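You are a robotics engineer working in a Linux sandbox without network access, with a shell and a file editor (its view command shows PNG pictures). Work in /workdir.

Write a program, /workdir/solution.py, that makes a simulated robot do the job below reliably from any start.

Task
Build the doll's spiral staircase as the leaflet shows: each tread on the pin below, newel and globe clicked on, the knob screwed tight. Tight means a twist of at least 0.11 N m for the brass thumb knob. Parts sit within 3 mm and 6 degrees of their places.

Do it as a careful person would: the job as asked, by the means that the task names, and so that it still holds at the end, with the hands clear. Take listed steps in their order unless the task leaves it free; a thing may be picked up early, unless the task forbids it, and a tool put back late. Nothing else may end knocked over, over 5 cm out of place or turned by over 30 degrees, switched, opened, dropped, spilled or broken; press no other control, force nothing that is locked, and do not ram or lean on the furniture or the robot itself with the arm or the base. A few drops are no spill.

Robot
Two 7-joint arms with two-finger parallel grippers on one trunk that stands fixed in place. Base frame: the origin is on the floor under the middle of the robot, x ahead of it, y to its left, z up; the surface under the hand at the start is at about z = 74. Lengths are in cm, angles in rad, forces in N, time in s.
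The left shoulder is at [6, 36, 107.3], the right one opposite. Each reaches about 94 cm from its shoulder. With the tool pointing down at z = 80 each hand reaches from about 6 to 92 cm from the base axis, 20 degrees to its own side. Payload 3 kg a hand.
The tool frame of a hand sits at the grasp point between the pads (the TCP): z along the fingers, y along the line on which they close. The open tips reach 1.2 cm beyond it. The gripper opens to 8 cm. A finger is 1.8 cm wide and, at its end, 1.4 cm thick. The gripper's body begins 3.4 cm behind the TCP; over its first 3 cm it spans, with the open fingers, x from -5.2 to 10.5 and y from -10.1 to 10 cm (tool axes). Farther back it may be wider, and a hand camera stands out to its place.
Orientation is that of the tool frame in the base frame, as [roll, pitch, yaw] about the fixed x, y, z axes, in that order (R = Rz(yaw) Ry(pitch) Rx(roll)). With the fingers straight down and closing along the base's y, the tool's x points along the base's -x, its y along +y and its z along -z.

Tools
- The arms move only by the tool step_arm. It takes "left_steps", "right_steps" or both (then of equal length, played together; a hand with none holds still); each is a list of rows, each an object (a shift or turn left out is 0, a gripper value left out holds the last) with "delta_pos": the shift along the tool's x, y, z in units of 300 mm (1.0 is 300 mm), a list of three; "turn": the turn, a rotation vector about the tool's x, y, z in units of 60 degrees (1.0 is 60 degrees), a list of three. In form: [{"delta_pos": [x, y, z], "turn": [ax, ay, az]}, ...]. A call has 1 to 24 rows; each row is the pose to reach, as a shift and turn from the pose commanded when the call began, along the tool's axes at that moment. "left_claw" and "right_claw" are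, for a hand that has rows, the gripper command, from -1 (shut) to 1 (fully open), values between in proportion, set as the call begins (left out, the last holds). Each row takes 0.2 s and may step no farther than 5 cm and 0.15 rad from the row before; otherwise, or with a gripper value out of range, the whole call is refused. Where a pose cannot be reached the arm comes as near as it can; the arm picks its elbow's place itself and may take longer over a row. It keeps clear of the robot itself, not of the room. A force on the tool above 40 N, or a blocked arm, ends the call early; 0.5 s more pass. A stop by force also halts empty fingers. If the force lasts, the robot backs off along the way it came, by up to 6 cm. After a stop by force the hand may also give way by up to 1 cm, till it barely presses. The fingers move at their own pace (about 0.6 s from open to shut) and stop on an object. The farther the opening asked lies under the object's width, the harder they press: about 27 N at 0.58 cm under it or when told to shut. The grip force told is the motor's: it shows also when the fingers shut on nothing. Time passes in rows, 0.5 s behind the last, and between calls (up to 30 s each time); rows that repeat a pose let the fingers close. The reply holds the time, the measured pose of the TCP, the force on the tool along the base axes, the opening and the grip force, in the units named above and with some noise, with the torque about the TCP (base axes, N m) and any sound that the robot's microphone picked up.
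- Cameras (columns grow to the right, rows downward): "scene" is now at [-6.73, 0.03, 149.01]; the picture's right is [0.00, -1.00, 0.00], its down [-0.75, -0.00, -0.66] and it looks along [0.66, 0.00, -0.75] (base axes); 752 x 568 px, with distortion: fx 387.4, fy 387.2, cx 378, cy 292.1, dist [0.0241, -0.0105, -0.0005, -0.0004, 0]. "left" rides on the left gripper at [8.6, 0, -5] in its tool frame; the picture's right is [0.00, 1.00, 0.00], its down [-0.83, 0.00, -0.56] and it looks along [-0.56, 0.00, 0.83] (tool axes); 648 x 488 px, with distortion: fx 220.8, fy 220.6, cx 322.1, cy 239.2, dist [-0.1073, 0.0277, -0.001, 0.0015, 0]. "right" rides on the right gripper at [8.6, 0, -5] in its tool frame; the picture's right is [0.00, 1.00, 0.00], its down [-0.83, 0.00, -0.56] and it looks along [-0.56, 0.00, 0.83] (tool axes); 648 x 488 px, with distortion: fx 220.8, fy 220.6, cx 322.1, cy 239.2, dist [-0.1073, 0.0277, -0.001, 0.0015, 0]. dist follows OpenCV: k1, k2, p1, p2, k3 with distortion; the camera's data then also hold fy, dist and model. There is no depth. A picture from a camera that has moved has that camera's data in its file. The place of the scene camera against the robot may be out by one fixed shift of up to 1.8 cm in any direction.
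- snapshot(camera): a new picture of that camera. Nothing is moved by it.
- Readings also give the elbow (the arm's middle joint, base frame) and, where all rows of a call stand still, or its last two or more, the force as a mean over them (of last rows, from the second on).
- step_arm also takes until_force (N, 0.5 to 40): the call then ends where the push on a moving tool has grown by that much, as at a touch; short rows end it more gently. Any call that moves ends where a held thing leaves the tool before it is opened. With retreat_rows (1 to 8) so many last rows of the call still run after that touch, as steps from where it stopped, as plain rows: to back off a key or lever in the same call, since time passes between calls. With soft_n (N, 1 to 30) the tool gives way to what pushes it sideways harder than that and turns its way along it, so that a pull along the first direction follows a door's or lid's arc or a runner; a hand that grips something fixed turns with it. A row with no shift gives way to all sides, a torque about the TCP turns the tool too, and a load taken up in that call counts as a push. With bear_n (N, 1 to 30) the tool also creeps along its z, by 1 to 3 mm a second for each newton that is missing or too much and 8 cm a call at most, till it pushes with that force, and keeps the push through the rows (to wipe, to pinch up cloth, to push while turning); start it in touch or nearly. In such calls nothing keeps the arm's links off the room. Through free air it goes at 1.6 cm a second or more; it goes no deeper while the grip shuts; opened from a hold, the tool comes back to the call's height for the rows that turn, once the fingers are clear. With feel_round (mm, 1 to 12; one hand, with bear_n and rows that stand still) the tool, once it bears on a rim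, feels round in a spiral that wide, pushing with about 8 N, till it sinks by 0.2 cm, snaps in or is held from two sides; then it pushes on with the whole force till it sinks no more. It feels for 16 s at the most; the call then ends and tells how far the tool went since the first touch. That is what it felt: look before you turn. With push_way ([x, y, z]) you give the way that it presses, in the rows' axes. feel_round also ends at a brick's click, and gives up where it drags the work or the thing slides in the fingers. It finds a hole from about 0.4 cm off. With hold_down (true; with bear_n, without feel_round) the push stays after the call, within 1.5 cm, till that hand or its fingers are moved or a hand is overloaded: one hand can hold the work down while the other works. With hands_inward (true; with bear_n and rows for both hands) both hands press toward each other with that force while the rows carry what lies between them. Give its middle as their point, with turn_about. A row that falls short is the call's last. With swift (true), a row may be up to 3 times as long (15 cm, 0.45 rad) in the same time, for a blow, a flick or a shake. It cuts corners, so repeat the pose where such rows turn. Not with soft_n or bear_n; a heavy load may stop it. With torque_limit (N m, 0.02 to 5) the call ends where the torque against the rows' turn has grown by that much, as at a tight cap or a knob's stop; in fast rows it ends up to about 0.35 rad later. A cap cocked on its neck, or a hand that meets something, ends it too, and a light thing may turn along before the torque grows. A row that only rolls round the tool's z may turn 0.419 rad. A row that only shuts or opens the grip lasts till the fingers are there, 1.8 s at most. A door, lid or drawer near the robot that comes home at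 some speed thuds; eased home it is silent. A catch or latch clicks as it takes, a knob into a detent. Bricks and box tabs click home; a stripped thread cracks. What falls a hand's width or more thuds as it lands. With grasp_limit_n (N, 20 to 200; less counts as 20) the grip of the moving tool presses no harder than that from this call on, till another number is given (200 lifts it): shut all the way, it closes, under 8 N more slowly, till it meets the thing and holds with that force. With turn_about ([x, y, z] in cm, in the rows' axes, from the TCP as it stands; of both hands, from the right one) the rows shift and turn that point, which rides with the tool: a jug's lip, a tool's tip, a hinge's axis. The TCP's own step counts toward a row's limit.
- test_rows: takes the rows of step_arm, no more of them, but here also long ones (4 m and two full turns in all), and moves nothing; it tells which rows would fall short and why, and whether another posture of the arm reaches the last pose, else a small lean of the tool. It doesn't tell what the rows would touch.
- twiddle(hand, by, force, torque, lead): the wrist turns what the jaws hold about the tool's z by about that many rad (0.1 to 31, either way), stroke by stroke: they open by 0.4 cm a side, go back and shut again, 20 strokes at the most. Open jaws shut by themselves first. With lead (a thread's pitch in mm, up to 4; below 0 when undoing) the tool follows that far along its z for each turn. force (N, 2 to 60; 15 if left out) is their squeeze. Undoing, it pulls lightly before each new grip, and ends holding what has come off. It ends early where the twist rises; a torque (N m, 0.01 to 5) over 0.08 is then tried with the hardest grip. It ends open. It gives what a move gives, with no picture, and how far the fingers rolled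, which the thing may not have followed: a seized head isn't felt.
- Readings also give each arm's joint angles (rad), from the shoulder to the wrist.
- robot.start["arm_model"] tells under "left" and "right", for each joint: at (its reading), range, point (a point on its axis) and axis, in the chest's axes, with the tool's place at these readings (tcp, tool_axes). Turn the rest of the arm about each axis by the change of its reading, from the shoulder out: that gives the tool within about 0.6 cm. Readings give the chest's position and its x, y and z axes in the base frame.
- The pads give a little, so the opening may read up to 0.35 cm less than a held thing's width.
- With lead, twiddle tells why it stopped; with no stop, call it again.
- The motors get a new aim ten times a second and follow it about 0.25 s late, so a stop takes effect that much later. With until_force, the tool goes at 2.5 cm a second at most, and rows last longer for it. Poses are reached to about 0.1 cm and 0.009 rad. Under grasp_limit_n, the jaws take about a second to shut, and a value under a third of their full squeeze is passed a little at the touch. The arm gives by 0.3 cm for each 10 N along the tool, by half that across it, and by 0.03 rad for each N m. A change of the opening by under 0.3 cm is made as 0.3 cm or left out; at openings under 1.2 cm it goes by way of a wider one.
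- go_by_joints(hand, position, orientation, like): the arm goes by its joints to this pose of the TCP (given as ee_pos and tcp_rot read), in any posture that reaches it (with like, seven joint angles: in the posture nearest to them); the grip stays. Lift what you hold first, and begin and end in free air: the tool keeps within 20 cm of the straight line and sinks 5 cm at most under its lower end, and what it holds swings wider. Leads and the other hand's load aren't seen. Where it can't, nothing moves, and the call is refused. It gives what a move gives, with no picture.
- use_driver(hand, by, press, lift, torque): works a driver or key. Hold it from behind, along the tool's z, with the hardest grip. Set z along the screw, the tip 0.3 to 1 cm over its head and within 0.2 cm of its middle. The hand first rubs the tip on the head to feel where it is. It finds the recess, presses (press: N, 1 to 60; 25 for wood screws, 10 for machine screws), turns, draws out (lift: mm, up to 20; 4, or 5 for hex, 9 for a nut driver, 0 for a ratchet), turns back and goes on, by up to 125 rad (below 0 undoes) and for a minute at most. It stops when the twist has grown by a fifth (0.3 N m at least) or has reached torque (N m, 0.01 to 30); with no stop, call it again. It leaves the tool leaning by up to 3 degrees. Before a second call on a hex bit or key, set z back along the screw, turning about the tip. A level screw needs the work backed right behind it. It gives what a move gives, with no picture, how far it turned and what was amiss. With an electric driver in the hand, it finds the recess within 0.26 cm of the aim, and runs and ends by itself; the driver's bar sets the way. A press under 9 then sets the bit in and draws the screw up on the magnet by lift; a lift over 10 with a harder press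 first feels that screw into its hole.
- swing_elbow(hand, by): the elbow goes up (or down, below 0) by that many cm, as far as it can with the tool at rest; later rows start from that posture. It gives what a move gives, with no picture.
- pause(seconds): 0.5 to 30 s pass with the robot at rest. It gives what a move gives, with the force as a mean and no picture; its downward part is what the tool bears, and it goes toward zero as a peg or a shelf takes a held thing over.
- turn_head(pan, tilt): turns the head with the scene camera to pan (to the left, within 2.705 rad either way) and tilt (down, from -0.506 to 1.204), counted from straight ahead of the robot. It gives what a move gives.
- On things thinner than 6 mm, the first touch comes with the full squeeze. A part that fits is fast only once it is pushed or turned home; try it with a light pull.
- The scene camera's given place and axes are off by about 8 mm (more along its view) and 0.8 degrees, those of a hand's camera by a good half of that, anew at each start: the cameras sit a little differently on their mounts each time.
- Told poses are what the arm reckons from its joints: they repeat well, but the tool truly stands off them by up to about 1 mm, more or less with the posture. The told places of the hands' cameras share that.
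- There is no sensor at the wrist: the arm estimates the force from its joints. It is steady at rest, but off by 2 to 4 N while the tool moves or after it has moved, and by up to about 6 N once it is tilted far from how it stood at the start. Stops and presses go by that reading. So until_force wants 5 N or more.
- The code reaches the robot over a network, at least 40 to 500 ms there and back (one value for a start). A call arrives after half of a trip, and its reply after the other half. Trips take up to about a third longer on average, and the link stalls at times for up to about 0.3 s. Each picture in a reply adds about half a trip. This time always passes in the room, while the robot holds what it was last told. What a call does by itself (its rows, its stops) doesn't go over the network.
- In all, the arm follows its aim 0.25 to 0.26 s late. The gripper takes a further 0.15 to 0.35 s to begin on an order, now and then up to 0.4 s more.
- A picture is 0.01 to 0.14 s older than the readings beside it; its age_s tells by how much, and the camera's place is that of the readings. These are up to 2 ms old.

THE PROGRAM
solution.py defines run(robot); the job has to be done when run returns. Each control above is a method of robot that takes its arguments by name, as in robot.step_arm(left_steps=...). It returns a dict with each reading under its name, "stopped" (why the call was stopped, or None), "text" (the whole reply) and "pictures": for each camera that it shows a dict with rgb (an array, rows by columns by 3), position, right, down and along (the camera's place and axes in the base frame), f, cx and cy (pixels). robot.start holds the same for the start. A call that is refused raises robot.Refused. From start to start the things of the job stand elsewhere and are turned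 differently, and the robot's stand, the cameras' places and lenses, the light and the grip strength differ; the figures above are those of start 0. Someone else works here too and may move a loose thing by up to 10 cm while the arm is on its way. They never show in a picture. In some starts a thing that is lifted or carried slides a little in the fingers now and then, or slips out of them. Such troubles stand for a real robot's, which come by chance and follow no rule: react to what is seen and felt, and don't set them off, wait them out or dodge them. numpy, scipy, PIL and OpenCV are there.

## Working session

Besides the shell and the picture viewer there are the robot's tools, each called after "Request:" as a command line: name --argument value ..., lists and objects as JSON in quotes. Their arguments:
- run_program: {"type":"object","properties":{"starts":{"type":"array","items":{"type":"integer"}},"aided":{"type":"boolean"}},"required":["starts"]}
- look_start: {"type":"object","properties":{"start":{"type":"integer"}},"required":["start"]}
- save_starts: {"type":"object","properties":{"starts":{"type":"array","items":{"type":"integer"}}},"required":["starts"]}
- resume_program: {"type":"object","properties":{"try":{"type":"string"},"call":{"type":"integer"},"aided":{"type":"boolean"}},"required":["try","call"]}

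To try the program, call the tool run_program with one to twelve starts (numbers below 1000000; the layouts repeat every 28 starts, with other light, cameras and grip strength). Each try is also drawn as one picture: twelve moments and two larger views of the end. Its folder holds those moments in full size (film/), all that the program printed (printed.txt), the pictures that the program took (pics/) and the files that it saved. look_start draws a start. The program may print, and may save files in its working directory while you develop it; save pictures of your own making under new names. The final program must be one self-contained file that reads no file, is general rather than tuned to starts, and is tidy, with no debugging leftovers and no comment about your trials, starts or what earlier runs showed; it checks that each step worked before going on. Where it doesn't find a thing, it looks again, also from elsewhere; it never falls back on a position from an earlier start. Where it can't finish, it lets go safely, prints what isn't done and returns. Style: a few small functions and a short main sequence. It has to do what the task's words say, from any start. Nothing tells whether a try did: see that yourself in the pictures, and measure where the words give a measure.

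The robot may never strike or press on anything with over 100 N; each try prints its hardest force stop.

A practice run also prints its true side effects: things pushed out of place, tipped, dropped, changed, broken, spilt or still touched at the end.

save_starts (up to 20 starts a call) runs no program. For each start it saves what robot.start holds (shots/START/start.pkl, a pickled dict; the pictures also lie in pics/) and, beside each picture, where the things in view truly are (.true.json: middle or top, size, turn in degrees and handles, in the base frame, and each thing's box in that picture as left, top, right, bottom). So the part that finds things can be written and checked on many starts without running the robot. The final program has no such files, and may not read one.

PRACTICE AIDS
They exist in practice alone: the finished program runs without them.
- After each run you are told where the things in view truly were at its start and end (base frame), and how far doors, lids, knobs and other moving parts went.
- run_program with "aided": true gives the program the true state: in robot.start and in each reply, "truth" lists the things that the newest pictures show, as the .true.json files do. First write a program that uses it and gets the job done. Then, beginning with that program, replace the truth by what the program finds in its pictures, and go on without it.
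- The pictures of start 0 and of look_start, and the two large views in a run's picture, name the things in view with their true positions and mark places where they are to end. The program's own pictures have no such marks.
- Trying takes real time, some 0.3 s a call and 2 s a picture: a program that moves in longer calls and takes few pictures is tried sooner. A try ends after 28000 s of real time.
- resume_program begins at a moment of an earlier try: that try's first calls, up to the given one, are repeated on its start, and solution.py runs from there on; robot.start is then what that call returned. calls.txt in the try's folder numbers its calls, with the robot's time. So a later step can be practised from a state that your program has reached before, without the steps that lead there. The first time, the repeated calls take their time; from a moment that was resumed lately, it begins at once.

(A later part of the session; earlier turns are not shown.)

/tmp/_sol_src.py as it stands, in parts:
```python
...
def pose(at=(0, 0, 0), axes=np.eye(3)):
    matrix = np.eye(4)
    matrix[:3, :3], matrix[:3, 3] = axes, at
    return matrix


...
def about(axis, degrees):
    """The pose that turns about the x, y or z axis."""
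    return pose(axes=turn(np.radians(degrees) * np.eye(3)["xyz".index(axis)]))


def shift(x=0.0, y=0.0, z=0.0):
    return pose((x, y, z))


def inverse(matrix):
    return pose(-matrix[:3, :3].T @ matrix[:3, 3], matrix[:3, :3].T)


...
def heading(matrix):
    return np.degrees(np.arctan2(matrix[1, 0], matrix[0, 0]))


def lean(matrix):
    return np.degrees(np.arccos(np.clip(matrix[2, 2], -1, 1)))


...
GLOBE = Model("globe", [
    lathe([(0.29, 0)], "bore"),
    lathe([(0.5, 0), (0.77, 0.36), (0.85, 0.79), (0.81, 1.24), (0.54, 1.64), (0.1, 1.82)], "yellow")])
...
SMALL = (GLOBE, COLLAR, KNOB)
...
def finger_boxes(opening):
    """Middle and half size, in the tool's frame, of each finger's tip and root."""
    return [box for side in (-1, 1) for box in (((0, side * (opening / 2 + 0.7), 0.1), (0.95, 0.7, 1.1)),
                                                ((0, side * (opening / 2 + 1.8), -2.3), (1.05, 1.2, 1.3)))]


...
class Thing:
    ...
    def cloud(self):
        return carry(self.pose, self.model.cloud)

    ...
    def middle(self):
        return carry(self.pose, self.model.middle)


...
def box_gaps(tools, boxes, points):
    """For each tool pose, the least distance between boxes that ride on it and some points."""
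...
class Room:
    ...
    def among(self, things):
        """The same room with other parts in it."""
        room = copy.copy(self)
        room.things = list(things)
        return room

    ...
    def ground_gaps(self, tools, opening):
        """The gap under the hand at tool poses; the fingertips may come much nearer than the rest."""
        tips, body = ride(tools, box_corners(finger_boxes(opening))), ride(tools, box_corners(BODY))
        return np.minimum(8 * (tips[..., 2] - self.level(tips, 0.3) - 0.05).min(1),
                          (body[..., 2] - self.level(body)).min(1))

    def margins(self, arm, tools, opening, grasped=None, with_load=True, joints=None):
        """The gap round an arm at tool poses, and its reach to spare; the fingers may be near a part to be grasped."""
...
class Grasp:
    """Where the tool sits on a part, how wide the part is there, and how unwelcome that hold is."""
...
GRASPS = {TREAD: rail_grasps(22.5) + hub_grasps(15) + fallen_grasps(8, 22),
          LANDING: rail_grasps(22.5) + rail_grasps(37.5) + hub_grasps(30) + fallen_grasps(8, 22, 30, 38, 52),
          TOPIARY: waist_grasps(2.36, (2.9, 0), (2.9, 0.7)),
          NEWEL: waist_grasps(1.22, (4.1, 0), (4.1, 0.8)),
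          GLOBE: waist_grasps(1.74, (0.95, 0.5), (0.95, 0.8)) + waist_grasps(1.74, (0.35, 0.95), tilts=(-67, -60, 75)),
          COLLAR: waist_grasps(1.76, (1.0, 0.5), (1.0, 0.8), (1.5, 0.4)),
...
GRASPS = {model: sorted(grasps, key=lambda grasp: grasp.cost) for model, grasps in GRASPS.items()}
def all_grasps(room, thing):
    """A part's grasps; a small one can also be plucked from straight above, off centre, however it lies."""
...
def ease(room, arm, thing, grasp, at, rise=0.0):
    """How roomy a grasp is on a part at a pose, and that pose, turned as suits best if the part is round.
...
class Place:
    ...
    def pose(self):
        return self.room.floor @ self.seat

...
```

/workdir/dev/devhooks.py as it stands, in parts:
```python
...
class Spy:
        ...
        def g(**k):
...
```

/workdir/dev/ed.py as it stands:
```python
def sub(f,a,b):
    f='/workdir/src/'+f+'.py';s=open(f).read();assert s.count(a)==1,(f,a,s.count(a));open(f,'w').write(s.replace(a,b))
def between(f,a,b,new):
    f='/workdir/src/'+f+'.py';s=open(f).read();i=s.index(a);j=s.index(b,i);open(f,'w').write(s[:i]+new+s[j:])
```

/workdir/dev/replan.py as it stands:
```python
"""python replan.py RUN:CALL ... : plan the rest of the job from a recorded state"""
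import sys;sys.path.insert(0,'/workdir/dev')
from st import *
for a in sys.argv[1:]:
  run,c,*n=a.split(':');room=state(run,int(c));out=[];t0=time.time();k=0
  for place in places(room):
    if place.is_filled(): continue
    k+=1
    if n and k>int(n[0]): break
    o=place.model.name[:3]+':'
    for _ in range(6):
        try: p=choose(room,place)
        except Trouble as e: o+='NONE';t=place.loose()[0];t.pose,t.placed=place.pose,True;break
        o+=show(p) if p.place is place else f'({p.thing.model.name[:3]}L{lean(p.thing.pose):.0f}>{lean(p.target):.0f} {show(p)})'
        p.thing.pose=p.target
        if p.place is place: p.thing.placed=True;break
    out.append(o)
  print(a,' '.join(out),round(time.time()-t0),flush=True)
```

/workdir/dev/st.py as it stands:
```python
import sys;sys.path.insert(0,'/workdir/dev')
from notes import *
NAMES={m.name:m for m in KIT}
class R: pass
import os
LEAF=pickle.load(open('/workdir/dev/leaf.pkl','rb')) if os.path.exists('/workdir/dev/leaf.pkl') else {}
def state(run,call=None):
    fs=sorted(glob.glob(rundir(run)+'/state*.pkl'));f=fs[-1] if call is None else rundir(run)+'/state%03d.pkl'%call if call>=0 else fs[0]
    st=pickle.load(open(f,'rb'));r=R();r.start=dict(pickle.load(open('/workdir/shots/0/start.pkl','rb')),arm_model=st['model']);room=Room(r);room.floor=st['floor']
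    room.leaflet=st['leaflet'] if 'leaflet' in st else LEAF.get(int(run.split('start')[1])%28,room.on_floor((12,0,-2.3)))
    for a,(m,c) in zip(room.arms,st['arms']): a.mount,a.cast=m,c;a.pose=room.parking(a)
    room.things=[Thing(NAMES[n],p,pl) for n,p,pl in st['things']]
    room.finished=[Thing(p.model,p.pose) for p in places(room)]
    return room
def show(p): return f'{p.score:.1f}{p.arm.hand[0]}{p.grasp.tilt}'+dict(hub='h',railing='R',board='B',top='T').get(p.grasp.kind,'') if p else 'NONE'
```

```bash
cd /workdir; cat > /tmp/t3.py <<'EOF'
import sys;sys.path.insert(0,'/workdir/dev')
from st import *
for run,c in (('033_start114',126),('033_start90',106),('033_start96',205)):
  room=state(run,c);g=[t for t in room.things if t.model is GLOBE][0]
  print(g.middle.round(2),g.cloud.mean(0).round(2),round(lean(g.pose)),room.floor[:3,3].round(2),round(heading(room.floor),2))
  o=room.among(t for t in room.things if t is not g)
  for gr in all_grasps(room,g):
    if gr.kind=='top':
        T=g.pose@gr.pose;gg=room.ground_gaps(T[None],gr.opening)[0]
        if gg>-1: print(round(heading(T)),T[:3,3].round(2),'w%.2f'%gr.width,'ground %.2f'%gg,[np.round(o.margins(a,[T],gr.opening,g),1).ravel().tolist() for a in room.arms],'own %.2f'%box_gaps([T],finger_boxes(gr.opening),g.cloud)[0],[round(ease(room,a,g,gr,g.pose)[0],1) for a in room.arms])
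EOF
python /tmp/t3.py
```

```text
[42.96 11.11 74.95] [42.99 11.04 74.84] 75 [65.48  1.99 76.38] 0.08
[42.9   0.7  75.02] [42.8   0.66 74.94] 0 [ 65.45 -12.94  76.39] 0.08
0 [42.8   0.66 75.54] w1.70 ground 1.60 [[0.4, 9.5], [0.4, 10.0]] own 0.81 [np.float64(1.6), np.float64(1.6)]
-180 [42.8   0.66 75.54] w1.70 ground 1.60 [[0.4, 9.5], [0.4, 10.0]] own 0.81 [np.float64(1.6), np.float64(1.6)]
0 [42.35  0.66 75.54] w1.70 ground 1.60 [[0.6, 9.3], [0.6, 9.8]] own 0.81 [np.float64(1.7), np.float64(1.7)]
-180 [42.35  0.66 75.54] w1.70 ground 1.60 [[0.9, 9.3], [0.9, 9.8]] own 0.81 [np.float64(2.0), np.float64(2.0)]
[ 52.85 -13.04  75.01] [ 52.75 -13.08  74.94] 0 [75.46 -7.98 76.43] 0.18
0 [ 52.75 -13.08  75.54] w1.70 ground 1.26 [[1.3, 11.2], [1.3, 9.9]] own 0.81 [np.float64(2.4), np.float64(2.4)]
-180 [ 52.75 -13.08  75.54] w1.70 ground 1.26 [[1.3, 11.2], [1.3, 9.9]] own 0.81 [np.float64(2.4), np.float64(2.4)]
0 [ 52.3  -13.08  75.54] w1.70 ground 1.26 [[1.3, 11.3], [1.3, 9.7]] own 0.81 [np.float64(2.4), np.float64(2.4)]
-180 [ 52.3  -13.08  75.54] w1.70 ground 1.26 [[1.3, 11.3], [1.3, 9.7]] own 0.81 [np.float64(2.4), np.float64(2.4)]
```

```bash
cd /workdir; cat > /tmp/e1.py <<'EOF'
import sys;sys.path.insert(0,'/workdir/dev')
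from ed import *
between('p8_plan','''        centre = inverse(thing.pose) @ pose(thing.cloud''','''    return GRASPS[thing.model] + room''','''        points = thing.model.points
        centre = pose(points.mean(0), thing.pose[:3, :3].T @ room.floor[:3, :3])
        sites = [centre @ about("z", angle) for angle in range(0, 360, 15)]
        widths = [np.ptp(points @ site[:3, 1]) for site in sites]
        room.known[thing] = [Grasp("top", site @ shift(aside), 0, 0.6, width, 1.6 + abs(aside) / 3)
                             for aside in (0, -0.45, 0.45) for site, width in zip(sites, widths)
                             if width < 1.17 * min(widths)]
''')
EOF
python /tmp/e1.py; python /tmp/t3.py; python - <<'EOF'
import sys;sys.path.insert(0,'/workdir/dev')
from st import *
for m in SMALL: print(m.name,m.points.mean(0).round(2),m.cloud.mean(0).round(2),m.middle.round(2))
EOF
export OMP_NUM_THREADS=1; (timeout 500 python dev/replan.py 033_start114:126:1 033_start96:205:1 033_start90:106:1 > /tmp/f1.txt 2>&1; N=8 timeout 400 python dev/fallen.py 6 globe 2 1 >> /tmp/f1.txt 2>&1 ) & (N=4 timeout 200 python dev/fallen.py 21 knob 16 1,2 > /tmp/f2.txt 2>&1;N=4 timeout 200 python dev/fallen.py 13 newel 1 1 >> /tmp/f2.txt 2>&1;N=4 timeout 150 python dev/fallen.py 13 topiary 0 1 >> /tmp/f2.txt 2>&1); wait; cat /tmp/f1.txt /tmp/f2.txt
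```

```text
[42.96 11.11 74.95] [42.99 11.04 74.84] 75 [65.48  1.99 76.38] 0.08
0 [42.59 11.08 75.53] w1.79 ground 1.57 [[1.4, 6.1], [1.4, 13.8]] own 0.84 [np.float64(2.4), np.float64(2.6)]
-180 [42.59 11.08 75.53] w1.79 ground 1.57 [[1.4, 6.1], [1.4, 12.0]] own 0.84 [np.float64(2.4), np.float64(2.6)]
[42.9   0.7  75.02] [42.8   0.66 74.94] 0 [ 65.45 -12.94  76.39] 0.08
0 [42.45  0.7  75.53] w1.70 ground 1.47 [[0.6, 9.4], [0.6, 9.9]] own 0.85 [np.float64(1.7), np.float64(1.7)]
-180 [42.45  0.7  75.53] w1.70 ground 1.47 [[0.8, 9.4], [0.8, 9.9]] own 0.85 [np.float64(1.9), np.float64(1.9)]
[ 52.85 -13.04  75.01] [ 52.75 -13.08  74.94] 0 [75.46 -7.98 76.43] 0.18
0 [ 52.85 -13.04  75.52] w1.70 ground 1.13 [[1.1, 11.2], [1.1, 10.0]] own 0.85 [np.float64(2.3), np.float64(2.3)]
-180 [ 52.85 -13.04  75.52] w1.70 ground 1.13 [[1.1, 11.2], [1.1, 10.0]] own 0.85 [np.float64(2.3), np.float64(2.3)]
0 [ 52.4  -13.04  75.52] w1.70 ground 1.13 [[1.1, 11.3], [1.1, 9.8]] own 0.85 [np.float64(2.3), np.float64(2.3)]
-180 [ 52.4  -13.04  75.52] w1.70 ground 1.13 [[1.1, 11.3], [1.1, 9.8]] own 0.85 [np.float64(2.3), np.float64(2.3)]
globe [-0.   -0.    0.82] [-0.1  -0.03  0.83] [ 0.   -0.    0.91]
collar [-0.   -0.    1.16] [-0.09 -0.03  1.05] [ 0. -0.  1.]
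knob [-0.   -0.    0.94] [-0.11 -0.05  1.02] [0.   0.   1.28]
033_start114:126:1 glo:NONE 28
033_start96:205:1 glo:1.7r15 0
033_start90:106:1 glo:0.9r30 0
globe rest 1 [-1.  0.  0.] [ -5. -11.] 133 gap 0.5 :(glo0.5r0T)0.5l90 32
globe rest 1 [-1.  0.  0.] [-10.  34.] 228 gap 3.2 :(tre2.1r-15)0.2r75 6
globe rest 1 [-1.  0.  0.] [ -1. -12.] 245 gap 1.0 :(glo0.7r0T)0.8l75 33
globe rest 1 [-1.  0.  0.] [-18. -31.] 306 gap 0.6 :(tre2.1r15)0.7r75 6
globe rest 1 [-1.  0.  0.] [-22.  34.] 298 gap 6.6 :0.8r-60 4
globe rest 1 [-1.  0.  0.] [  2. -32.] 75 gap 5.5 :(tre2.1r15)(lan2.1r30)0.6r90 9
globe rest 1 [-1.  0.  0.] [ 4. -5.] 226 gap 4.0 :NONE 3
globe rest 1 [-1.  0.  0.] [-18. -22.] 179 gap 2.5 :(tre2.1r15)0.6r90 6
knob rest 1 [-1.  0.  0.] [2. 7.] 256 gap 1.5 :NONE 3
knob rest 1 [-1.  0.  0.] [-19.   9.] 353 gap 8.7 :NONE 33
knob rest 1 [-1.  0.  0.] [ -9. -27.] 345 gap 15.7 :NONE 32
knob rest 1 [-1.  0.  0.] [ -1. -21.] 242 gap 9.7 :NONE 34
knob rest 2 [-0.71  0.   -0.71] [  9. -20.] 307 gap 8.8 :NONE 33
knob rest 2 [-0.71  0.   -0.71] [ -0. -19.] 67 gap 8.5 :NONE 32
newel rest 1 [-1.  0.  0.] [ 5. 25.] 292 gap 0.6 :(tre2.1l30)(tre2.1l-15)NONE 5
newel rest 1 [-1.  0.  0.] [-14. -30.] 341 gap 5.9 :(tre2.1r15)(tre2.1r30)NONE 6
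newel rest 1 [-1.  0.  0.] [ -3. -35.] 328 gap 1.1 :(tre2.1r30)(lan2.1r30)NONE 6
newel rest 1 [-1.  0.  0.] [  9. -15.] 293 gap 1.5 :NONE 0
topiary rest 1 [-1.  0.  0.] [ 5. 25.] 292 gap 0.8 :(tre2.1l30)(tre2.1l-15)NONE 19
topiary rest 1 [-1.  0.  0.] [-14. -30.] 341 gap 5.9 :(tre2.1r15)NONE 15
topiary rest 1 [-1.  0.  0.] [ -3. -35.] 328 gap 0.9 :(tre2.1r30)(lan2.1r30)(top1.0r60)1.2l45 14
topiary rest 1 [-1.  0.  0.] [  9. -15.] 293 gap 2.2 :NONE 1
```

```bash
cd /workdir; wc -l src/*; ls dev; cat src/p8_plan.py
```

```text
  104 src/p1_geometry.py
   73 src/p2_view.py
  115 src/p3_floor.py
  122 src/p4_models.py
  134 src/p5_fit.py
  186 src/p6_arm.py
  246 src/p7_room.py
  257 src/p7s_search.py
  318 src/p8_plan.py
  361 src/p9_hands.py
 1916 total
base.py
build.py
cal0.py
cal1.py
cal_s0.pkl
cal_start0.npy
cases.py
crop.py
data.py
devhooks.py
ed.py
fallen.py
fp.py
holds.py
jn.py
kin.py
leaf.pkl
leaflets.pkl
main.py
meas.py
mont.py
notes.py
replan.py
sol.py
sol_028.py
sol_031.py
st.py
t1.py
t9.py
treadpar.py
tune.py
x1.py
x2.py
x3.py
x_exp.py
x_survey.py


# ---------------------------------------------------------------- choosing a grasp

LOOK_HEIGHT = 7.0
SPINS = np.array([about("z", angle) for angle in range(0, 360, 10)])
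CLICKING, FASTENED = (NEWEL, GLOBE), (NEWEL, GLOBE, KNOB)
# Scores of a grasp: about the gap round the hand in cm, and up to 1 more for reach to spare.
FAIR, SCANT, AMPLE = 0.9, 1.2, 2.1


class Grasp:
    """Where the tool sits on a part, how wide the part is there, and how unwelcome that hold is."""

    def __init__(self, kind, site, tilt, back, width, cost):
        self.pose = site @ tool((0, 0, 0), 0, tilt) @ shift(z=-back)
        self.kind, self.tilt, self.width, self.cost = kind, tilt, width, cost
        self.opening = width + 1.7


def rail_site(degrees):
    return about("z", degrees) @ shift(RAIL_RADIUS - 0.05, 0, rail_height(min(degrees, 30)) - 0.1)


def rail_grasps(degrees):
    return [Grasp("rail", rail_site(degrees) @ about("z", facing), tilt, 0.0, 0.36, abs(tilt - 35) / 150)
            for facing in (-90, 90) for tilt in (-55, -45, -30, -15, 0, 15, 30, 45, 55, 65)]


def hub_grasps(degrees):
    square = [Grasp("hub", about("z", degrees + facing) @ shift(z=1.1), tilt, 0.6, 1.84, 0.8)
              for facing in (0, 180) for tilt in range(-60, 61, 20)]
    return square + [Grasp("hub", about("z", degrees + facing) @ shift(z=1.4), tilt, 0.6, 1.84, 1.2 + abs(tilt) / 200)
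                     for facing in range(30, 360, 30) if facing != 180 for tilt in (-25, 0, 25, 45)]


def fallen_grasps(*angles):
    """Grasps for a stair that has fallen over: along its railing, on its board, or on its hub from below."""
    middle = about("z", np.mean(angles))
    railing = [Grasp("railing", rail_site(angle) @ about("z", facing), tilt, 0.0, 0.36, 0.9 + min(abs(tilt), 90) / 120)
               for angle in angles for facing in (-90, 90) for tilt in (-120, -90, -60, -45, 45, 55, 65, 72, 80, 90, 120)]
    board = [Grasp("board", middle @ shift(3.6, 0, 0.25) @ about("x", side), tilt, 0.5, 0.5, 1.6)
             for side in (-90, 90) for tilt in range(0, 360, 30)]
    return railing + board + [Grasp("hub", middle @ shift(z=0.8) @ about("z", facing), tilt, 0.5, 1.84, 1.6)
                              for facing in (0, 180) for tilt in range(80, 290, 25)]


def waist_grasps(width, *holds, tilts=range(-90, 91, 15)):
    """Grasps across a turned part; each hold is a height on its axis and how far short of that the tool stays."""
    return [Grasp("waist", shift(z=height), tilt, back, width, min(abs(tilt) / 50, 0.6 + abs(tilt) / 150) + back / 2)
            for tilt in tilts for height, back in holds]


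GRASPS = {TREAD: rail_grasps(22.5) + hub_grasps(15) + fallen_grasps(8, 22),
          LANDING: rail_grasps(22.5) + rail_grasps(37.5) + hub_grasps(30) + fallen_grasps(8, 22, 30, 38, 52),
          TOPIARY: waist_grasps(2.36, (2.9, 0), (2.9, 0.7)),
          NEWEL: waist_grasps(1.22, (4.1, 0), (4.1, 0.8)),
          GLOBE: waist_grasps(1.74, (0.95, 0.5), (0.95, 0.8)) + waist_grasps(1.74, (0.35, 0.95), tilts=(-67, -60, 75)),
          COLLAR: waist_grasps(1.76, (1.0, 0.5), (1.0, 0.8), (1.5, 0.4)),
          KNOB: waist_grasps(2.42, (0.85, 0.55), (1.15, 0.78)) + waist_grasps(2.42, (0.85, 0.5), tilts=(-120, 120))
          + [Grasp("waist", shift(z=2.0), tilt, 0.05, 2.42, 1.2) for tilt in (-25, 35, 42)]}
GRASPS = {model: sorted(grasps, key=lambda grasp: grasp.cost) for model, grasps in GRASPS.items()}


def all_grasps(room, thing):
    """A part's grasps; a small one can also be plucked from straight above, off centre, however it lies."""
    if thing.model in SMALL and thing not in room.known:
        points = thing.model.points
        centre = pose(points.mean(0), thing.pose[:3, :3].T @ room.floor[:3, :3])
        sites = [centre @ about("z", angle) for angle in range(0, 360, 15)]
        widths = [np.ptp(points @ site[:3, 1]) for site in sites]
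        room.known[thing] = [Grasp("top", site @ shift(aside), 0, 0.6, width, 1.6 + abs(aside) / 3)
                             for aside in (0, -0.45, 0.45) for site, width in zip(sites, widths)
                             if width < 1.17 * min(widths)]
    return GRASPS[thing.model] + room.known.get(thing, [])


def backed(at, distance):
    """A tool's pose drawn between up and back, the way that open fingers slide off a part."""
    return moved(at, distance * unit(UP - at[2, 1] * at[:3, 1] - 0.5 * at[:3, 2]))


def ease(room, arm, thing, grasp, at, rise=0.0):
    """How roomy a grasp is on a part at a pose, and that pose, turned as suits best if the part is round.

    The hand must also be free while it lifts the part by `rise`.
    """
    others = room.among(other for other in room.things if other is not thing)
    key = (arm, grasp, at.tobytes(), rise, *others.things)
    if key in room.known:
        return room.known[key]
    options = at @ SPINS[:len(SPINS) if thing.model.round else 1]
    options = options[room.ground_gaps(options @ grasp.pose, grasp.opening) > 0.35]
    if not len(options):
        return room.known.setdefault(key, (-np.inf, at))
    tools = options @ grasp.pose
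    stages = [backed(t, height) for height in (0, 3, LOOK_HEIGHT) for t in tools]
    stages += [moved(t, height * UP) for height in np.arange(rise, 2, -4) for t in tools]
    margins = others.margins(arm, stages, grasp.opening, Thing(thing.model, at))
    margins = np.reshape(margins, (2, -1, len(options)))
    # A hand that draws back from a place need not get all the way up.
    margins[1, 2] += 2 * (rise > 0)
    gap, spare = margins.min(1)
    score = np.minimum(gap, 1.5) + np.minimum(spare, 6) / 6 + 0.05 * np.minimum(gap, 3) + 0.01 * np.minimum(spare, 15)
    score -= 0.04 * max(-arm.side * at[1, 3] - 13, 0)
    score[(gap < 0.35) | (spare < 0.5)] = -np.inf
    return room.known.setdefault(key, (score.max(), options[score.argmax()]))


class Plan:
    """One arm taking one part from its start to a target."""

    def __init__(self, score, arm, thing, grasp, start, place, target):
        self.score, self.arm, self.thing, self.grasp = score, arm, thing, grasp
        self.start, self.place, self.target = start, place, target


def score_of(plan):
    return plan.score if plan else -np.inf


class Place:
    """Where on the floor a part is to go, the pin, ring or rod that guides it there, and the grasps that suit."""

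    def __init__(self, room, model, seat, guide, grasps):
        self.room, self.model, self.seat, self.guide, self.grasps = room, model, seat, guide, grasps
        self.rise = carry(guide.pose, guide.model.points)[:, 2].max() - seat[2, 3] if guide else 0.0

    @property
    def pose(self):
        return self.room.floor @ self.seat

    def loose(self):
        """The parts that could go here."""
        return [thing for thing in self.room.things if thing.model is self.model and not thing.placed]

    def is_filled(self):
        """Whether a part sits here; a loose one that only has to rest here then counts as placed."""
        for thing in self.room.things:
            distance, angle = apart(thing.pose, self.pose)
            seated = distance < 0.45 and (lean(thing.pose) if self.model.round else angle) < 5
            if thing.model is self.model and (thing.placed if self.model in FASTENED else seated):
                thing.placed = True
                return True
        return False

    def on_the_way(self):
        """Rough poses of a part that was lost on its way down into this place."""
        return [self.pose @ shift(z=height) @ about("z", angle) for height in np.arange(0, self.rise, 0.8)
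                for angle in ((0,) if self.model.round else (0, -12, 12))]

    def plan(self, things):
        """The roomiest way to bring one of some like parts here, if there is any."""
        best = None
        for grasp, arm in itertools.product(self.grasps, self.room.arms):
            if best and best.score > 2.5 - grasp.cost:
                break
            for thing in things:
                at_start, start = ease(self.room, arm, thing, grasp, thing.pose, self.room.threaded(thing.pose))
                if 0.9 * at_start + 0.28 - grasp.cost > score_of(best):
                    at_target, target = ease(self.room, arm, things[0], grasp, self.pose, self.rise + 1)
                    score = 0.8 * min(at_start, at_target) + 0.1 * (at_start + at_target) - grasp.cost
                    score -= 0.4 * self.room.setbacks.count((arm, grasp))
                    if score > score_of(best):
                        best = Plan(score, arm, thing, grasp, start, self, target)
        return best


def open_spots(room, model, count):
    """Some well-spaced spots on the mat with room for a part, the emptiest first."""
    spots = carry(room.floor, [(x, y, MAT_HEIGHT - FLOOR_HEIGHT) for x in (-15.5, -11, -6, 0)
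                               for y in range(-30, 31, 3) if x < -15 or abs(y) > 17])
    loads = [arm.load for arm in room.arms]
    taken = np.concatenate([room.fixtures(), room.pegs] + [thing.cloud for thing in room.things if thing not in loads])
    space = cKDTree(taken[:, :2]).query(spots[:, :2])[0]
    chosen = []
    for index in np.argsort(-np.minimum(space, 13) + 0.03 * np.abs(spots[:, 1] - room.floor[1, 3])):
        spaced = all(np.linalg.norm(spots[index] - spot) > 10 for spot in chosen)
        if spaced and space[index] > (3.5 if model.round else 5.5):
            chosen.append(spots[index])
    return chosen[:count]


def mat_poses(room, model, count, rest=None):
    """Poses for a part at some open spots, turned every way; upright, unless another rest is given."""
    rest = shift(*-model.middle[:2]) if rest is None else rest
    angles = range(0, 360, 360 if model.round and lean(rest) < 1 else 45)
    return [pose(spot) @ about("z", angle) @ rest for spot in open_spots(room, model, count) for angle in angles]


def plan_to(room, things, at):
    """A way to bring one of some like parts to a pose on the mat."""
    return Place(room, things[0].model, inverse(room.floor) @ at, None, all_grasps(room, things[0])).plan(things)


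def plan_stopover(room, things, onward, poses):
    """A way to set one of some like parts down on the mat, at one of some poses that `onward` scores well."""
    if all(best_grasp(room, thing, thing.pose, all_grasps(room, thing), ample=-1.4)[1] is None for thing in things):
        return None
    best, ranked = None, sorted([(onward(Thing(things[0].model, at)), at) for at in poses], key=lambda spot: -spot[0])
    for rank, (score, at) in enumerate(ranked):
        if score <= score_of(best) or best and rank >= 8:
            break
        plan = plan_to(room, things, at)
        if plan:
            plan.score = min(plan.score + 0.5, score)
            best = max(best, plan, key=score_of)
    return best


def plan_way(room, things, place):
    """The best way to bring one of some like parts to a place: directly, or by a stopover on the mat."""
    direct = place.plan(things)
    if score_of(direct) > FAIR:
        return direct
    stopover = plan_stopover(room, things, lambda stood: score_of(place.plan([stood])), mat_poses(room, place.model, 4))
    return stopover if score_of(stopover) > score_of(direct) + 0.3 else direct


def best_grasp(room, thing, at, grasps, rise=0.0, ample=2.5):
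    """The score of the roomiest grasp on a part at a pose, or of an ample one, and the tool's pose for it."""
    best = -1.5, None
    for grasp, arm in itertools.product(grasps, room.arms):
        if best[0] < min(ample, 2.5 - grasp.cost):
            score, turned = ease(room, arm, thing, grasp, at, rise)
            best = (score - grasp.cost, turned @ grasp.pose) if score - grasp.cost > best[0] else best
    return best


def access(room, thing):
    """How roomy it will be to pick a part up once the staircase stands, up to a score that is ample."""
    grasps, ample = [grasp for grasp in GRASPS[thing.model] if grasp.cost < 0.9], AMPLE - 0.5 * thing.model.round
    return min(best_grasp(room.among(room.finished), thing, thing.pose, grasps, 0, ample)[0], ample)


def hand_gap(hands, thing):
    """How far a part is from a hand on its way down to some poses."""
    stages = [backed(hand, height) for hand in hands for height in (0, 3, LOOK_HEIGHT)]
    return box_gaps(stages, BODY + finger_boxes(4), thing.cloud).min(initial=3)


def plan_aside(room, thing, hands=()):
    """A way to move a part to a spot where it will be easy to get at, and clear of some poses of a hand."""
    def roomy(stood):
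        return access(room, stood) if hand_gap(hands, stood) > 2 and access(room, stood) > SCANT + 0.2 else -np.inf

    return plan_stopover(room, [thing], roomy, mat_poses(room, thing.model, 6))


def plan_clearing(room, place):
    """A way to move aside a loose part that badly hampers the hand, at a place or at the part that goes there."""
    bare = room.among(thing for thing in room.things if thing.placed)
    for thing in place.loose():
        direct = Place(bare, place.model, place.seat, place.guide, place.grasps).plan([thing])
        ends = [(thing, place.pose, [direct.grasp] if direct else place.grasps, place.rise + 1),
                (thing, thing.pose, [direct.grasp] if direct else all_grasps(room, thing))]
        ideal = [best_grasp(bare, *end) for end in ends]
        cramped = [hand for end, (score, hand) in zip(ends, ideal)
                   if best_grasp(room, *end, ample=SCANT)[0] < min(score - 0.4, SCANT)]
        others = [other for other in room.things if not other.placed and other is not thing]
        for other in sorted(others, key=lambda other: hand_gap(cramped, other)):
            if hand_gap(cramped, other) < 1.5:
                plan = plan_aside(room, other, [hand for _, hand in ideal if hand is not None])
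                if plan:
                    return plan
    return None


def plan_roll(room, thing, place):
    """A way to stand a fallen part up anyhow, or else to lay it at an open spot from which it can go on."""
    def onward(laid):
        return max(map(score_of, [place.plan([laid])] + [plan_to(room, [laid], at) for at in upright[:8]]))

    model, upright = thing.model, mat_poses(room, thing.model, 3)
    on_its_side = [rest for rest in rests(model) if 60 < lean(rest) < 110 and rest[2, 3] < 1.5]
    lying = [at for rest in on_its_side for at in mat_poses(room, model, 2, rest)]
    return plan_stopover(room, [thing], lambda stood: AMPLE, upright) or plan_stopover(room, [thing], onward, lying)


def plan_rescue(room, place):
    """A way to move aside a stair that has fallen, or a part that is needed late and would be shut in by then."""
    for thing in room.things:
        if thing.placed or room.threaded(thing.pose):
            continue
        in_the_way = np.linalg.norm((thing.cloud - room.on_floor(ROD_FOOT)[:3, 3])[:, :2], axis=1).min() < 8
        fallen = not thing.model.round and (lean(thing.pose) > 60 or in_the_way)
        late = thing.model in (LANDING, COLLAR, KNOB) and thing.model is not place.model
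        if fallen or late and access(room, thing) < SCANT:
            aside = plan_aside(room, thing)
            if score_of(aside) > (0 if fallen else max(access(room, thing), -1) + 0.6):
                return aside
    return None


def choose(room, place):
    """The next move toward filling a place; of like parts, those that will be hard to get at go first."""
    loose = place.loose()
    if not loose:
        raise Trouble(f"no loose {place.model.name} is in sight")
    room.known.clear()
    threaded = [thing for thing in loose if room.threaded(thing.pose)]
    plan = threaded and plan_way(room, threaded, place) or plan_rescue(room, place)
    if plan:
        return plan
    for low, high in ((-np.inf, SCANT), (SCANT, AMPLE), (AMPLE, np.inf)):
        things = [thing for thing in loose if low <= access(room, thing) < high]
        if things and score_of(plan) < FAIR:
            plan = max(plan, plan_way(room, things, place), key=score_of)
    if score_of(plan) < FAIR:
        plan = plan_clearing(room, place) or plan
    for thing in loose:
        if not plan and lean(thing.pose) > 20:
            plan = plan_roll(room, thing, place)
    if not plan:
        raise Trouble(f"the fingers cannot get at the {place.model.name}")
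    return plan
```

```bash
cd /workdir; cat src/p1_geometry.py src/p4_models.py; cat dev/fallen.py dev/replan.py dev/st.py
```

```text
"""Builds the doll's spiral staircase in the order of its leaflet.

Lengths are in cm. A pose is a 4 x 4 matrix in the robot's base frame. The
chequered floor calibrates the hand cameras; every part is then found by fitting
a model of its outline to pictures, on the table, in the hand and in its place.
"""
import contextlib
import copy
import itertools

import cv2
import numpy as np
from scipy.optimize import least_squares
from scipy.spatial import ConvexHull, cKDTree
from scipy.spatial.transform import Rotation

UP = np.array([0.0, 0.0, 1.0])
HANDS = ("left", "right")


class Trouble(Exception):
    """A step did not work out."""


# ---------------------------------------------------------------- geometry

def unit(v):
    v = np.asarray(v, float)
    return v / np.maximum(np.linalg.norm(v, axis=-1, keepdims=True), 1e-12)


def pose(at=(0, 0, 0), axes=np.eye(3)):
    matrix = np.eye(4)
    matrix[:3, :3], matrix[:3, 3] = axes, at
    return matrix


def turn(vector):
    return Rotation.from_rotvec(vector).as_matrix()


def turn_vector(axes):
    return Rotation.from_matrix(axes).as_rotvec()


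def about(axis, degrees):
    """The pose that turns about the x, y or z axis."""
    return pose(axes=turn(np.radians(degrees) * np.eye(3)["xyz".index(axis)]))


def shift(x=0.0, y=0.0, z=0.0):
    return pose((x, y, z))


def inverse(matrix):
    return pose(-matrix[:3, :3].T @ matrix[:3, 3], matrix[:3, :3].T)


def carry(matrix, points):
    return np.asarray(points, float) @ matrix[:3, :3].T + matrix[:3, 3]


def polar(radius, degrees, z=0.0):
    angle = np.radians(degrees)
    return np.stack(np.broadcast_arrays(radius * np.cos(angle), radius * np.sin(angle), z), -1)


def heading(matrix):
    return np.degrees(np.arctan2(matrix[1, 0], matrix[0, 0]))


def lean(matrix):
    return np.degrees(np.arccos(np.clip(matrix[2, 2], -1, 1)))


def wrap(degrees):
    return (degrees + 180) % 360 - 180


def apart(a, b):
    """Distance and angle (degrees) between two poses."""
    angle = np.linalg.norm(turn_vector(a[:3, :3].T @ b[:3, :3]))
    return np.linalg.norm(a[:3, 3] - b[:3, 3]), np.degrees(angle)


def moved(matrix, by):
    return pose(matrix[:3, 3] + by, matrix[:3, :3])


def turn_onto(old, new):
    """The least turn that takes one direction to another."""
    return Rotation.align_vectors([new], [old])[0].as_matrix()


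def aligned(matrix, other):
    """A pose at the place and along the z axis of another, turned as little as can be."""
    return pose(other[:3, 3], turn_onto(matrix[:3, 2], other[:3, 2]) @ matrix[:3, :3])


def tool(at, facing, tilt=0.0):
    """A tool pointing down, its camera toward `facing` and raised by `tilt` degrees."""
    return pose(at) @ about("z", facing) @ about("y", -tilt) @ about("x", 180)


# ---------------------------------------------------------------- the parts

# Mean and spread of log(red / green) and log(blue / green) under white light.
COLOURS = {"wood": ((0.28, -0.53), (0.09, 0.14)), "white": ((0.02, -0.09), (0.08, 0.10)),
           "mahogany": ((0.45, -0.22), (0.18, 0.22)), "clay": ((0.47, -0.36), (0.13, 0.16)),
           "leaf": ((-0.32, -0.50), (0.14, 0.22)), "brass": ((0.27, -1.15), (0.14, 0.40)),
           "yellow": ((0.17, -0.80), (0.09, 0.20)), "shade": ((0.10, -0.20), (0.35, 0.50)),
           "bore": ((0.35, -1.00), (0.40, 0.70))}
HOLES = ("shade", "bore")

RISE, STEP_TURN, HOLE_RADIUS, RAIL_RADIUS = 1.6, 30.0, 5.6, 6.94


def lathe(profile, colour, at=(0, 0, 0)):
    """A convex turned piece from its (radius, height) profile."""
    rings = [polar(radius, np.arange(0, 360, 12 if radius > 0.3 else 36), z) for radius, z in profile]
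    return np.concatenate(rings) + at, colour


def ball(radius, z, colour):
    angles = np.radians(np.linspace(-85, 85, 11))
    return lathe(zip(radius * np.cos(angles), z + radius * np.sin(angles)), colour)


def board(corners, colour="wood"):
    return np.array([(x, y, z) for x, y in corners for z in (0.0, 0.5)]), colour


def rail_height(degrees):
    return 5.75 + RISE * degrees / STEP_TURN


def railing(balusters, joints, height):
    """Balusters and the straight lengths of a handrail, by their angles about the hub."""
    pieces = [lathe([(0.17, 0.5), (0.17, height(a) - 0.15)], "white", polar(RAIL_RADIUS, a)) for a in balusters]
    for ends in zip(joints, joints[1:]):
        pieces.append((np.array([polar(RAIL_RADIUS + r, a, height(a) + z) for a in ends
                                 for r in (-0.15, 0.15) for z in (-0.17, 0.17)]), "mahogany"))
    return pieces


def hub_and_hole():
    return [lathe([(0.23, 0.5)], "shade", (HOLE_RADIUS, 0, 0)),
            lathe([(0.93, 0), (0.93, RISE)], "white"), lathe([(0.37, RISE)], "shade")]


def thinned(points, spacing):
    return points[np.unique(np.floor(points / spacing), axis=0, return_index=True)[1]]


def filled(corners):
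    """Points all over a convex piece."""
    corners = thinned(corners, 0.25)
    shares = np.linspace(0, 1, int(np.ptp(corners, axis=0).max() / 0.4) + 2)[:, None, None, None]
    return thinned(np.r_[corners, (shares * corners + (1 - shares) * corners[:, None]).reshape(-1, 3)], 0.55)


class Model:
    """A part as convex pieces, the lower first, with the origin in the middle of its foot."""

    def __init__(self, name, pieces):
        self.name, self.pieces = name, pieces
        self.points = np.concatenate([corners for corners, _ in pieces])
        self.cloud = np.concatenate([filled(corners) for corners, _ in pieces])
        self.middle = (self.points.min(0) + self.points.max(0)) / 2
        self.round = np.linalg.norm(self.middle[:2]) < 0.1
        # Points in the pieces that are thick and low enough to show from afar, by their colour.
        thick = [(filled(corners), colour) for corners, colour in pieces
                 if np.ptp(corners[:, :2], axis=0).min() > 0.95 and corners[:, 2].min() < 5.5]
        self.bulk = {colour: thinned(np.concatenate([points for points, own in thick if own == colour]), 0.7)
                     for _, colour in thick}


BOSS = polar(HOLE_RADIUS, STEP_TURN)
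TREAD = Model("tread", [
    board([(0.88, -0.14), (4.9, -0.71), (6.3, -0.68), (6.32, 1.0), (5.75, 2.9), (5.12, 3.84), (0.74, 0.57)]),
    board([(6.0, 0.96), (7.07, 1.08), (6.39, 3.27), (5.4, 2.6)]),
    *hub_and_hole(),
    lathe([(0.29, 0.5), (0.29, 1.35)], "white", BOSS), lathe([(0.29, 1.35), (0.44, RISE)], "white", BOSS),
    lathe([(0.16, RISE), (0.16, 2.3), (0.06, 2.45)], "brass", BOSS),
    *railing((11, 18, 25), (1.3, 15, 28.7), rail_height)])
LANDING = Model("landing", [
    board([(0.88, -0.14), (4.9, -0.71), (6.3, -0.68), (6.32, 1.0), (5.75, 2.9), (2.55, 6.03), (0.36, 0.86)]),
    board([(6.0, 0.96), (7.07, 1.08), (6.65, 2.6), (5.15, 4.95), (3.82, 6.04), (3.3, 5.0)]),
    *hub_and_hole(),
    *railing(range(11, 54, 7), (1.3, 15, 30, 45, 58.7), lambda a: rail_height(min(a, 30)))])
NEWEL = Model("newel", [
    lathe([(0.7, 0), (0.72, 1.25), (0.55, 1.65)], "white"),
    lathe([(0.49, 1.65), (0.61, 3.0), (0.61, 4.6), (0.42, 5.6)], "white"),
    lathe([(0.42, 5.6), (0.66, 5.9), (0.68, 6.3)], "white"),
    lathe([(0.22, 6.3), (0.22, 6.8), (0.13, 7.0)], "brass")])
GLOBE = Model("globe", [
    lathe([(0.29, 0)], "bore"),
    lathe([(0.5, 0), (0.77, 0.36), (0.85, 0.79), (0.81, 1.24), (0.54, 1.64), (0.1, 1.82)], "yellow")])
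TOPIARY = Model("topiary", [
    lathe([(0.99, 0), (1.19, 1.82)], "clay"), ball(1.18, 3.96, "leaf")])
COLLAR = Model("collar", [
    lathe([(0.86, 0), (0.88, 0.25), (0.64, 1.0)], "mahogany"),
    lathe([(0.64, 1.0), (0.88, 1.85), (0.88, 2.0)], "mahogany"), lathe([(0.38, 2.0)], "shade")])
KNOB = Model("knob", [
    lathe([(0.33, 0)], "bore"),
    lathe([(0.4, 0), (1.2, 0.27), (1.2, 1.38), (0.87, 1.75), (0.3, 2.08)], "brass"),
    lathe([(0.26, 2.08), (0.13, 2.57)], "brass")])
SMALL = (GLOBE, COLLAR, KNOB)

# The base, in the frame of the floor's middle.
ROD_FOOT, NEWEL_FOOT, RING_FOOT = (0.8, 0, 0), (-7.72, 2.6, 0), (7.0, 7.8, 0)
ROD_LENGTH, PIN_LENGTH = 22.25, 0.9
ROD = Model("rod", [lathe([(0.35, 0), (0.35, ROD_LENGTH)], "brass")])
PIN = Model("pin", [lathe([(0.24, 0), (0.24, 0.77), (0.1, 0.92)], "brass")])
RING = Model("ring", [lathe([(1.48, 0), (1.48, 0.37)], "brass")])
# The dark pads of the fully open gripper, in the tool's frame.
PADS = Model("pads", [(np.array(list(itertools.product((-0.86, 0.86), sides, (-0.635, 0.855)))), "shade")
                      for sides in ((-4.91, -4.01), (4.01, 4.91))])


def rod_tip(length):
    """The top of the rod, as far as it is bare."""
    shank = lathe([(0.35, -length), (0.35, -0.95)], "brass")
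    return Model("rod", [shank, lathe([(0.26, -0.95), (0.26, 0)], "brass")])


"""plans for fallen parts: python fallen.py LAYOUT MODEL STEP RESTS"""
import sys;sys.path.insert(0,'/workdir/dev')
from t9 import *
L,name,k=int(sys.argv[1]),sys.argv[2],int(sys.argv[3]);model={m.name:m for m in KIT}[name]
room=mkroom(L);steps=list(places(room));room.finished=[Thing(p.model,p.pose) for p in steps]
place=steps[k];rng=np.random.default_rng(L)
for p in steps[:k]:
    if p.loose(): t=p.loose()[0];t.pose,t.placed=p.pose,True
    else: room.things.append(Thing(p.model,p.pose,True))
base=[t for t in room.things if t.model is not model or t.placed]
for r in map(int,sys.argv[4].split(',')):
  rest=rests(model)[r];n=0
  while n<int(os.environ.get('N',6)):
    xy=np.array([rng.uniform(-22,9),rng.uniform(-35,35)]);h=rng.uniform(0,360)
    at=next(grounded(room,model,pose(carry(room.floor,(*xy,0)))@about('z',h)@rest));th=Thing(model,at);room.things=[Thing(t.model,t.pose,t.placed) for t in base]+[th]
    gap=cKDTree(np.concatenate([t.cloud for t in base]+[room.fixtures()])).query(th.cloud)[0].min()
    if gap<.3 or room.wall_gaps(th.cloud).min()<-1: continue
    n+=1;t0=time.time();print(name,'rest',r,rest[2,:3].round(2),xy.round(),round(h),'gap %.1f'%gap,do(room,place,''),round(time.time()-t0),flush=True)
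"""python replan.py RUN:CALL ... : plan the rest of the job from a recorded state"""
import sys;sys.path.insert(0,'/workdir/dev')
from st import *
for a in sys.argv[1:]:
  run,c,*n=a.split(':');room=state(run,int(c));out=[];t0=time.time();k=0
  for place in places(room):
    if place.is_filled(): continue
    k+=1
    if n and k>int(n[0]): break
    o=place.model.name[:3]+':'
    for _ in range(6):
        try: p=choose(room,place)
        except Trouble as e: o+='NONE';t=place.loose()[0];t.pose,t.placed=place.pose,True;break
        o+=show(p) if p.place is place else f'({p.thing.model.name[:3]}L{lean(p.thing.pose):.0f}>{lean(p.target):.0f} {show(p)})'
        p.thing.pose=p.target
        if p.place is place: p.thing.placed=True;break
    out.append(o)
  print(a,' '.join(out),round(time.time()-t0),flush=True)
import sys;sys.path.insert(0,'/workdir/dev')
from notes import *
NAMES={m.name:m for m in KIT}
class R: pass
import os
LEAF=pickle.load(open('/workdir/dev/leaf.pkl','rb')) if os.path.exists('/workdir/dev/leaf.pkl') else {}
def state(run,call=None):
    fs=sorted(glob.glob(rundir(run)+'/state*.pkl'));f=fs[-1] if call is None else rundir(run)+'/state%03d.pkl'%call if call>=0 else fs[0]
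    st=pickle.load(open(f,'rb'));r=R();r.start=dict(pickle.load(open('/workdir/shots/0/start.pkl','rb')),arm_model=st['model']);room=Room(r);room.floor=st['floor']
    room.leaflet=st['leaflet'] if 'leaflet' in st else LEAF.get(int(run.split('start')[1])%28,room.on_floor((12,0,-2.3)))
    for a,(m,c) in zip(room.arms,st['arms']): a.mount,a.cast=m,c;a.pose=room.parking(a)
    room.things=[Thing(NAMES[n],p,pl) for n,p,pl in st['things']]
    room.finished=[Thing(p.model,p.pose) for p in places(room)]
    return room
def show(p): return f'{p.score:.1f}{p.arm.hand[0]}{p.grasp.tilt}'+dict(hub='h',railing='R',board='B',top='T').get(p.grasp.kind,'') if p else 'NONE'
```

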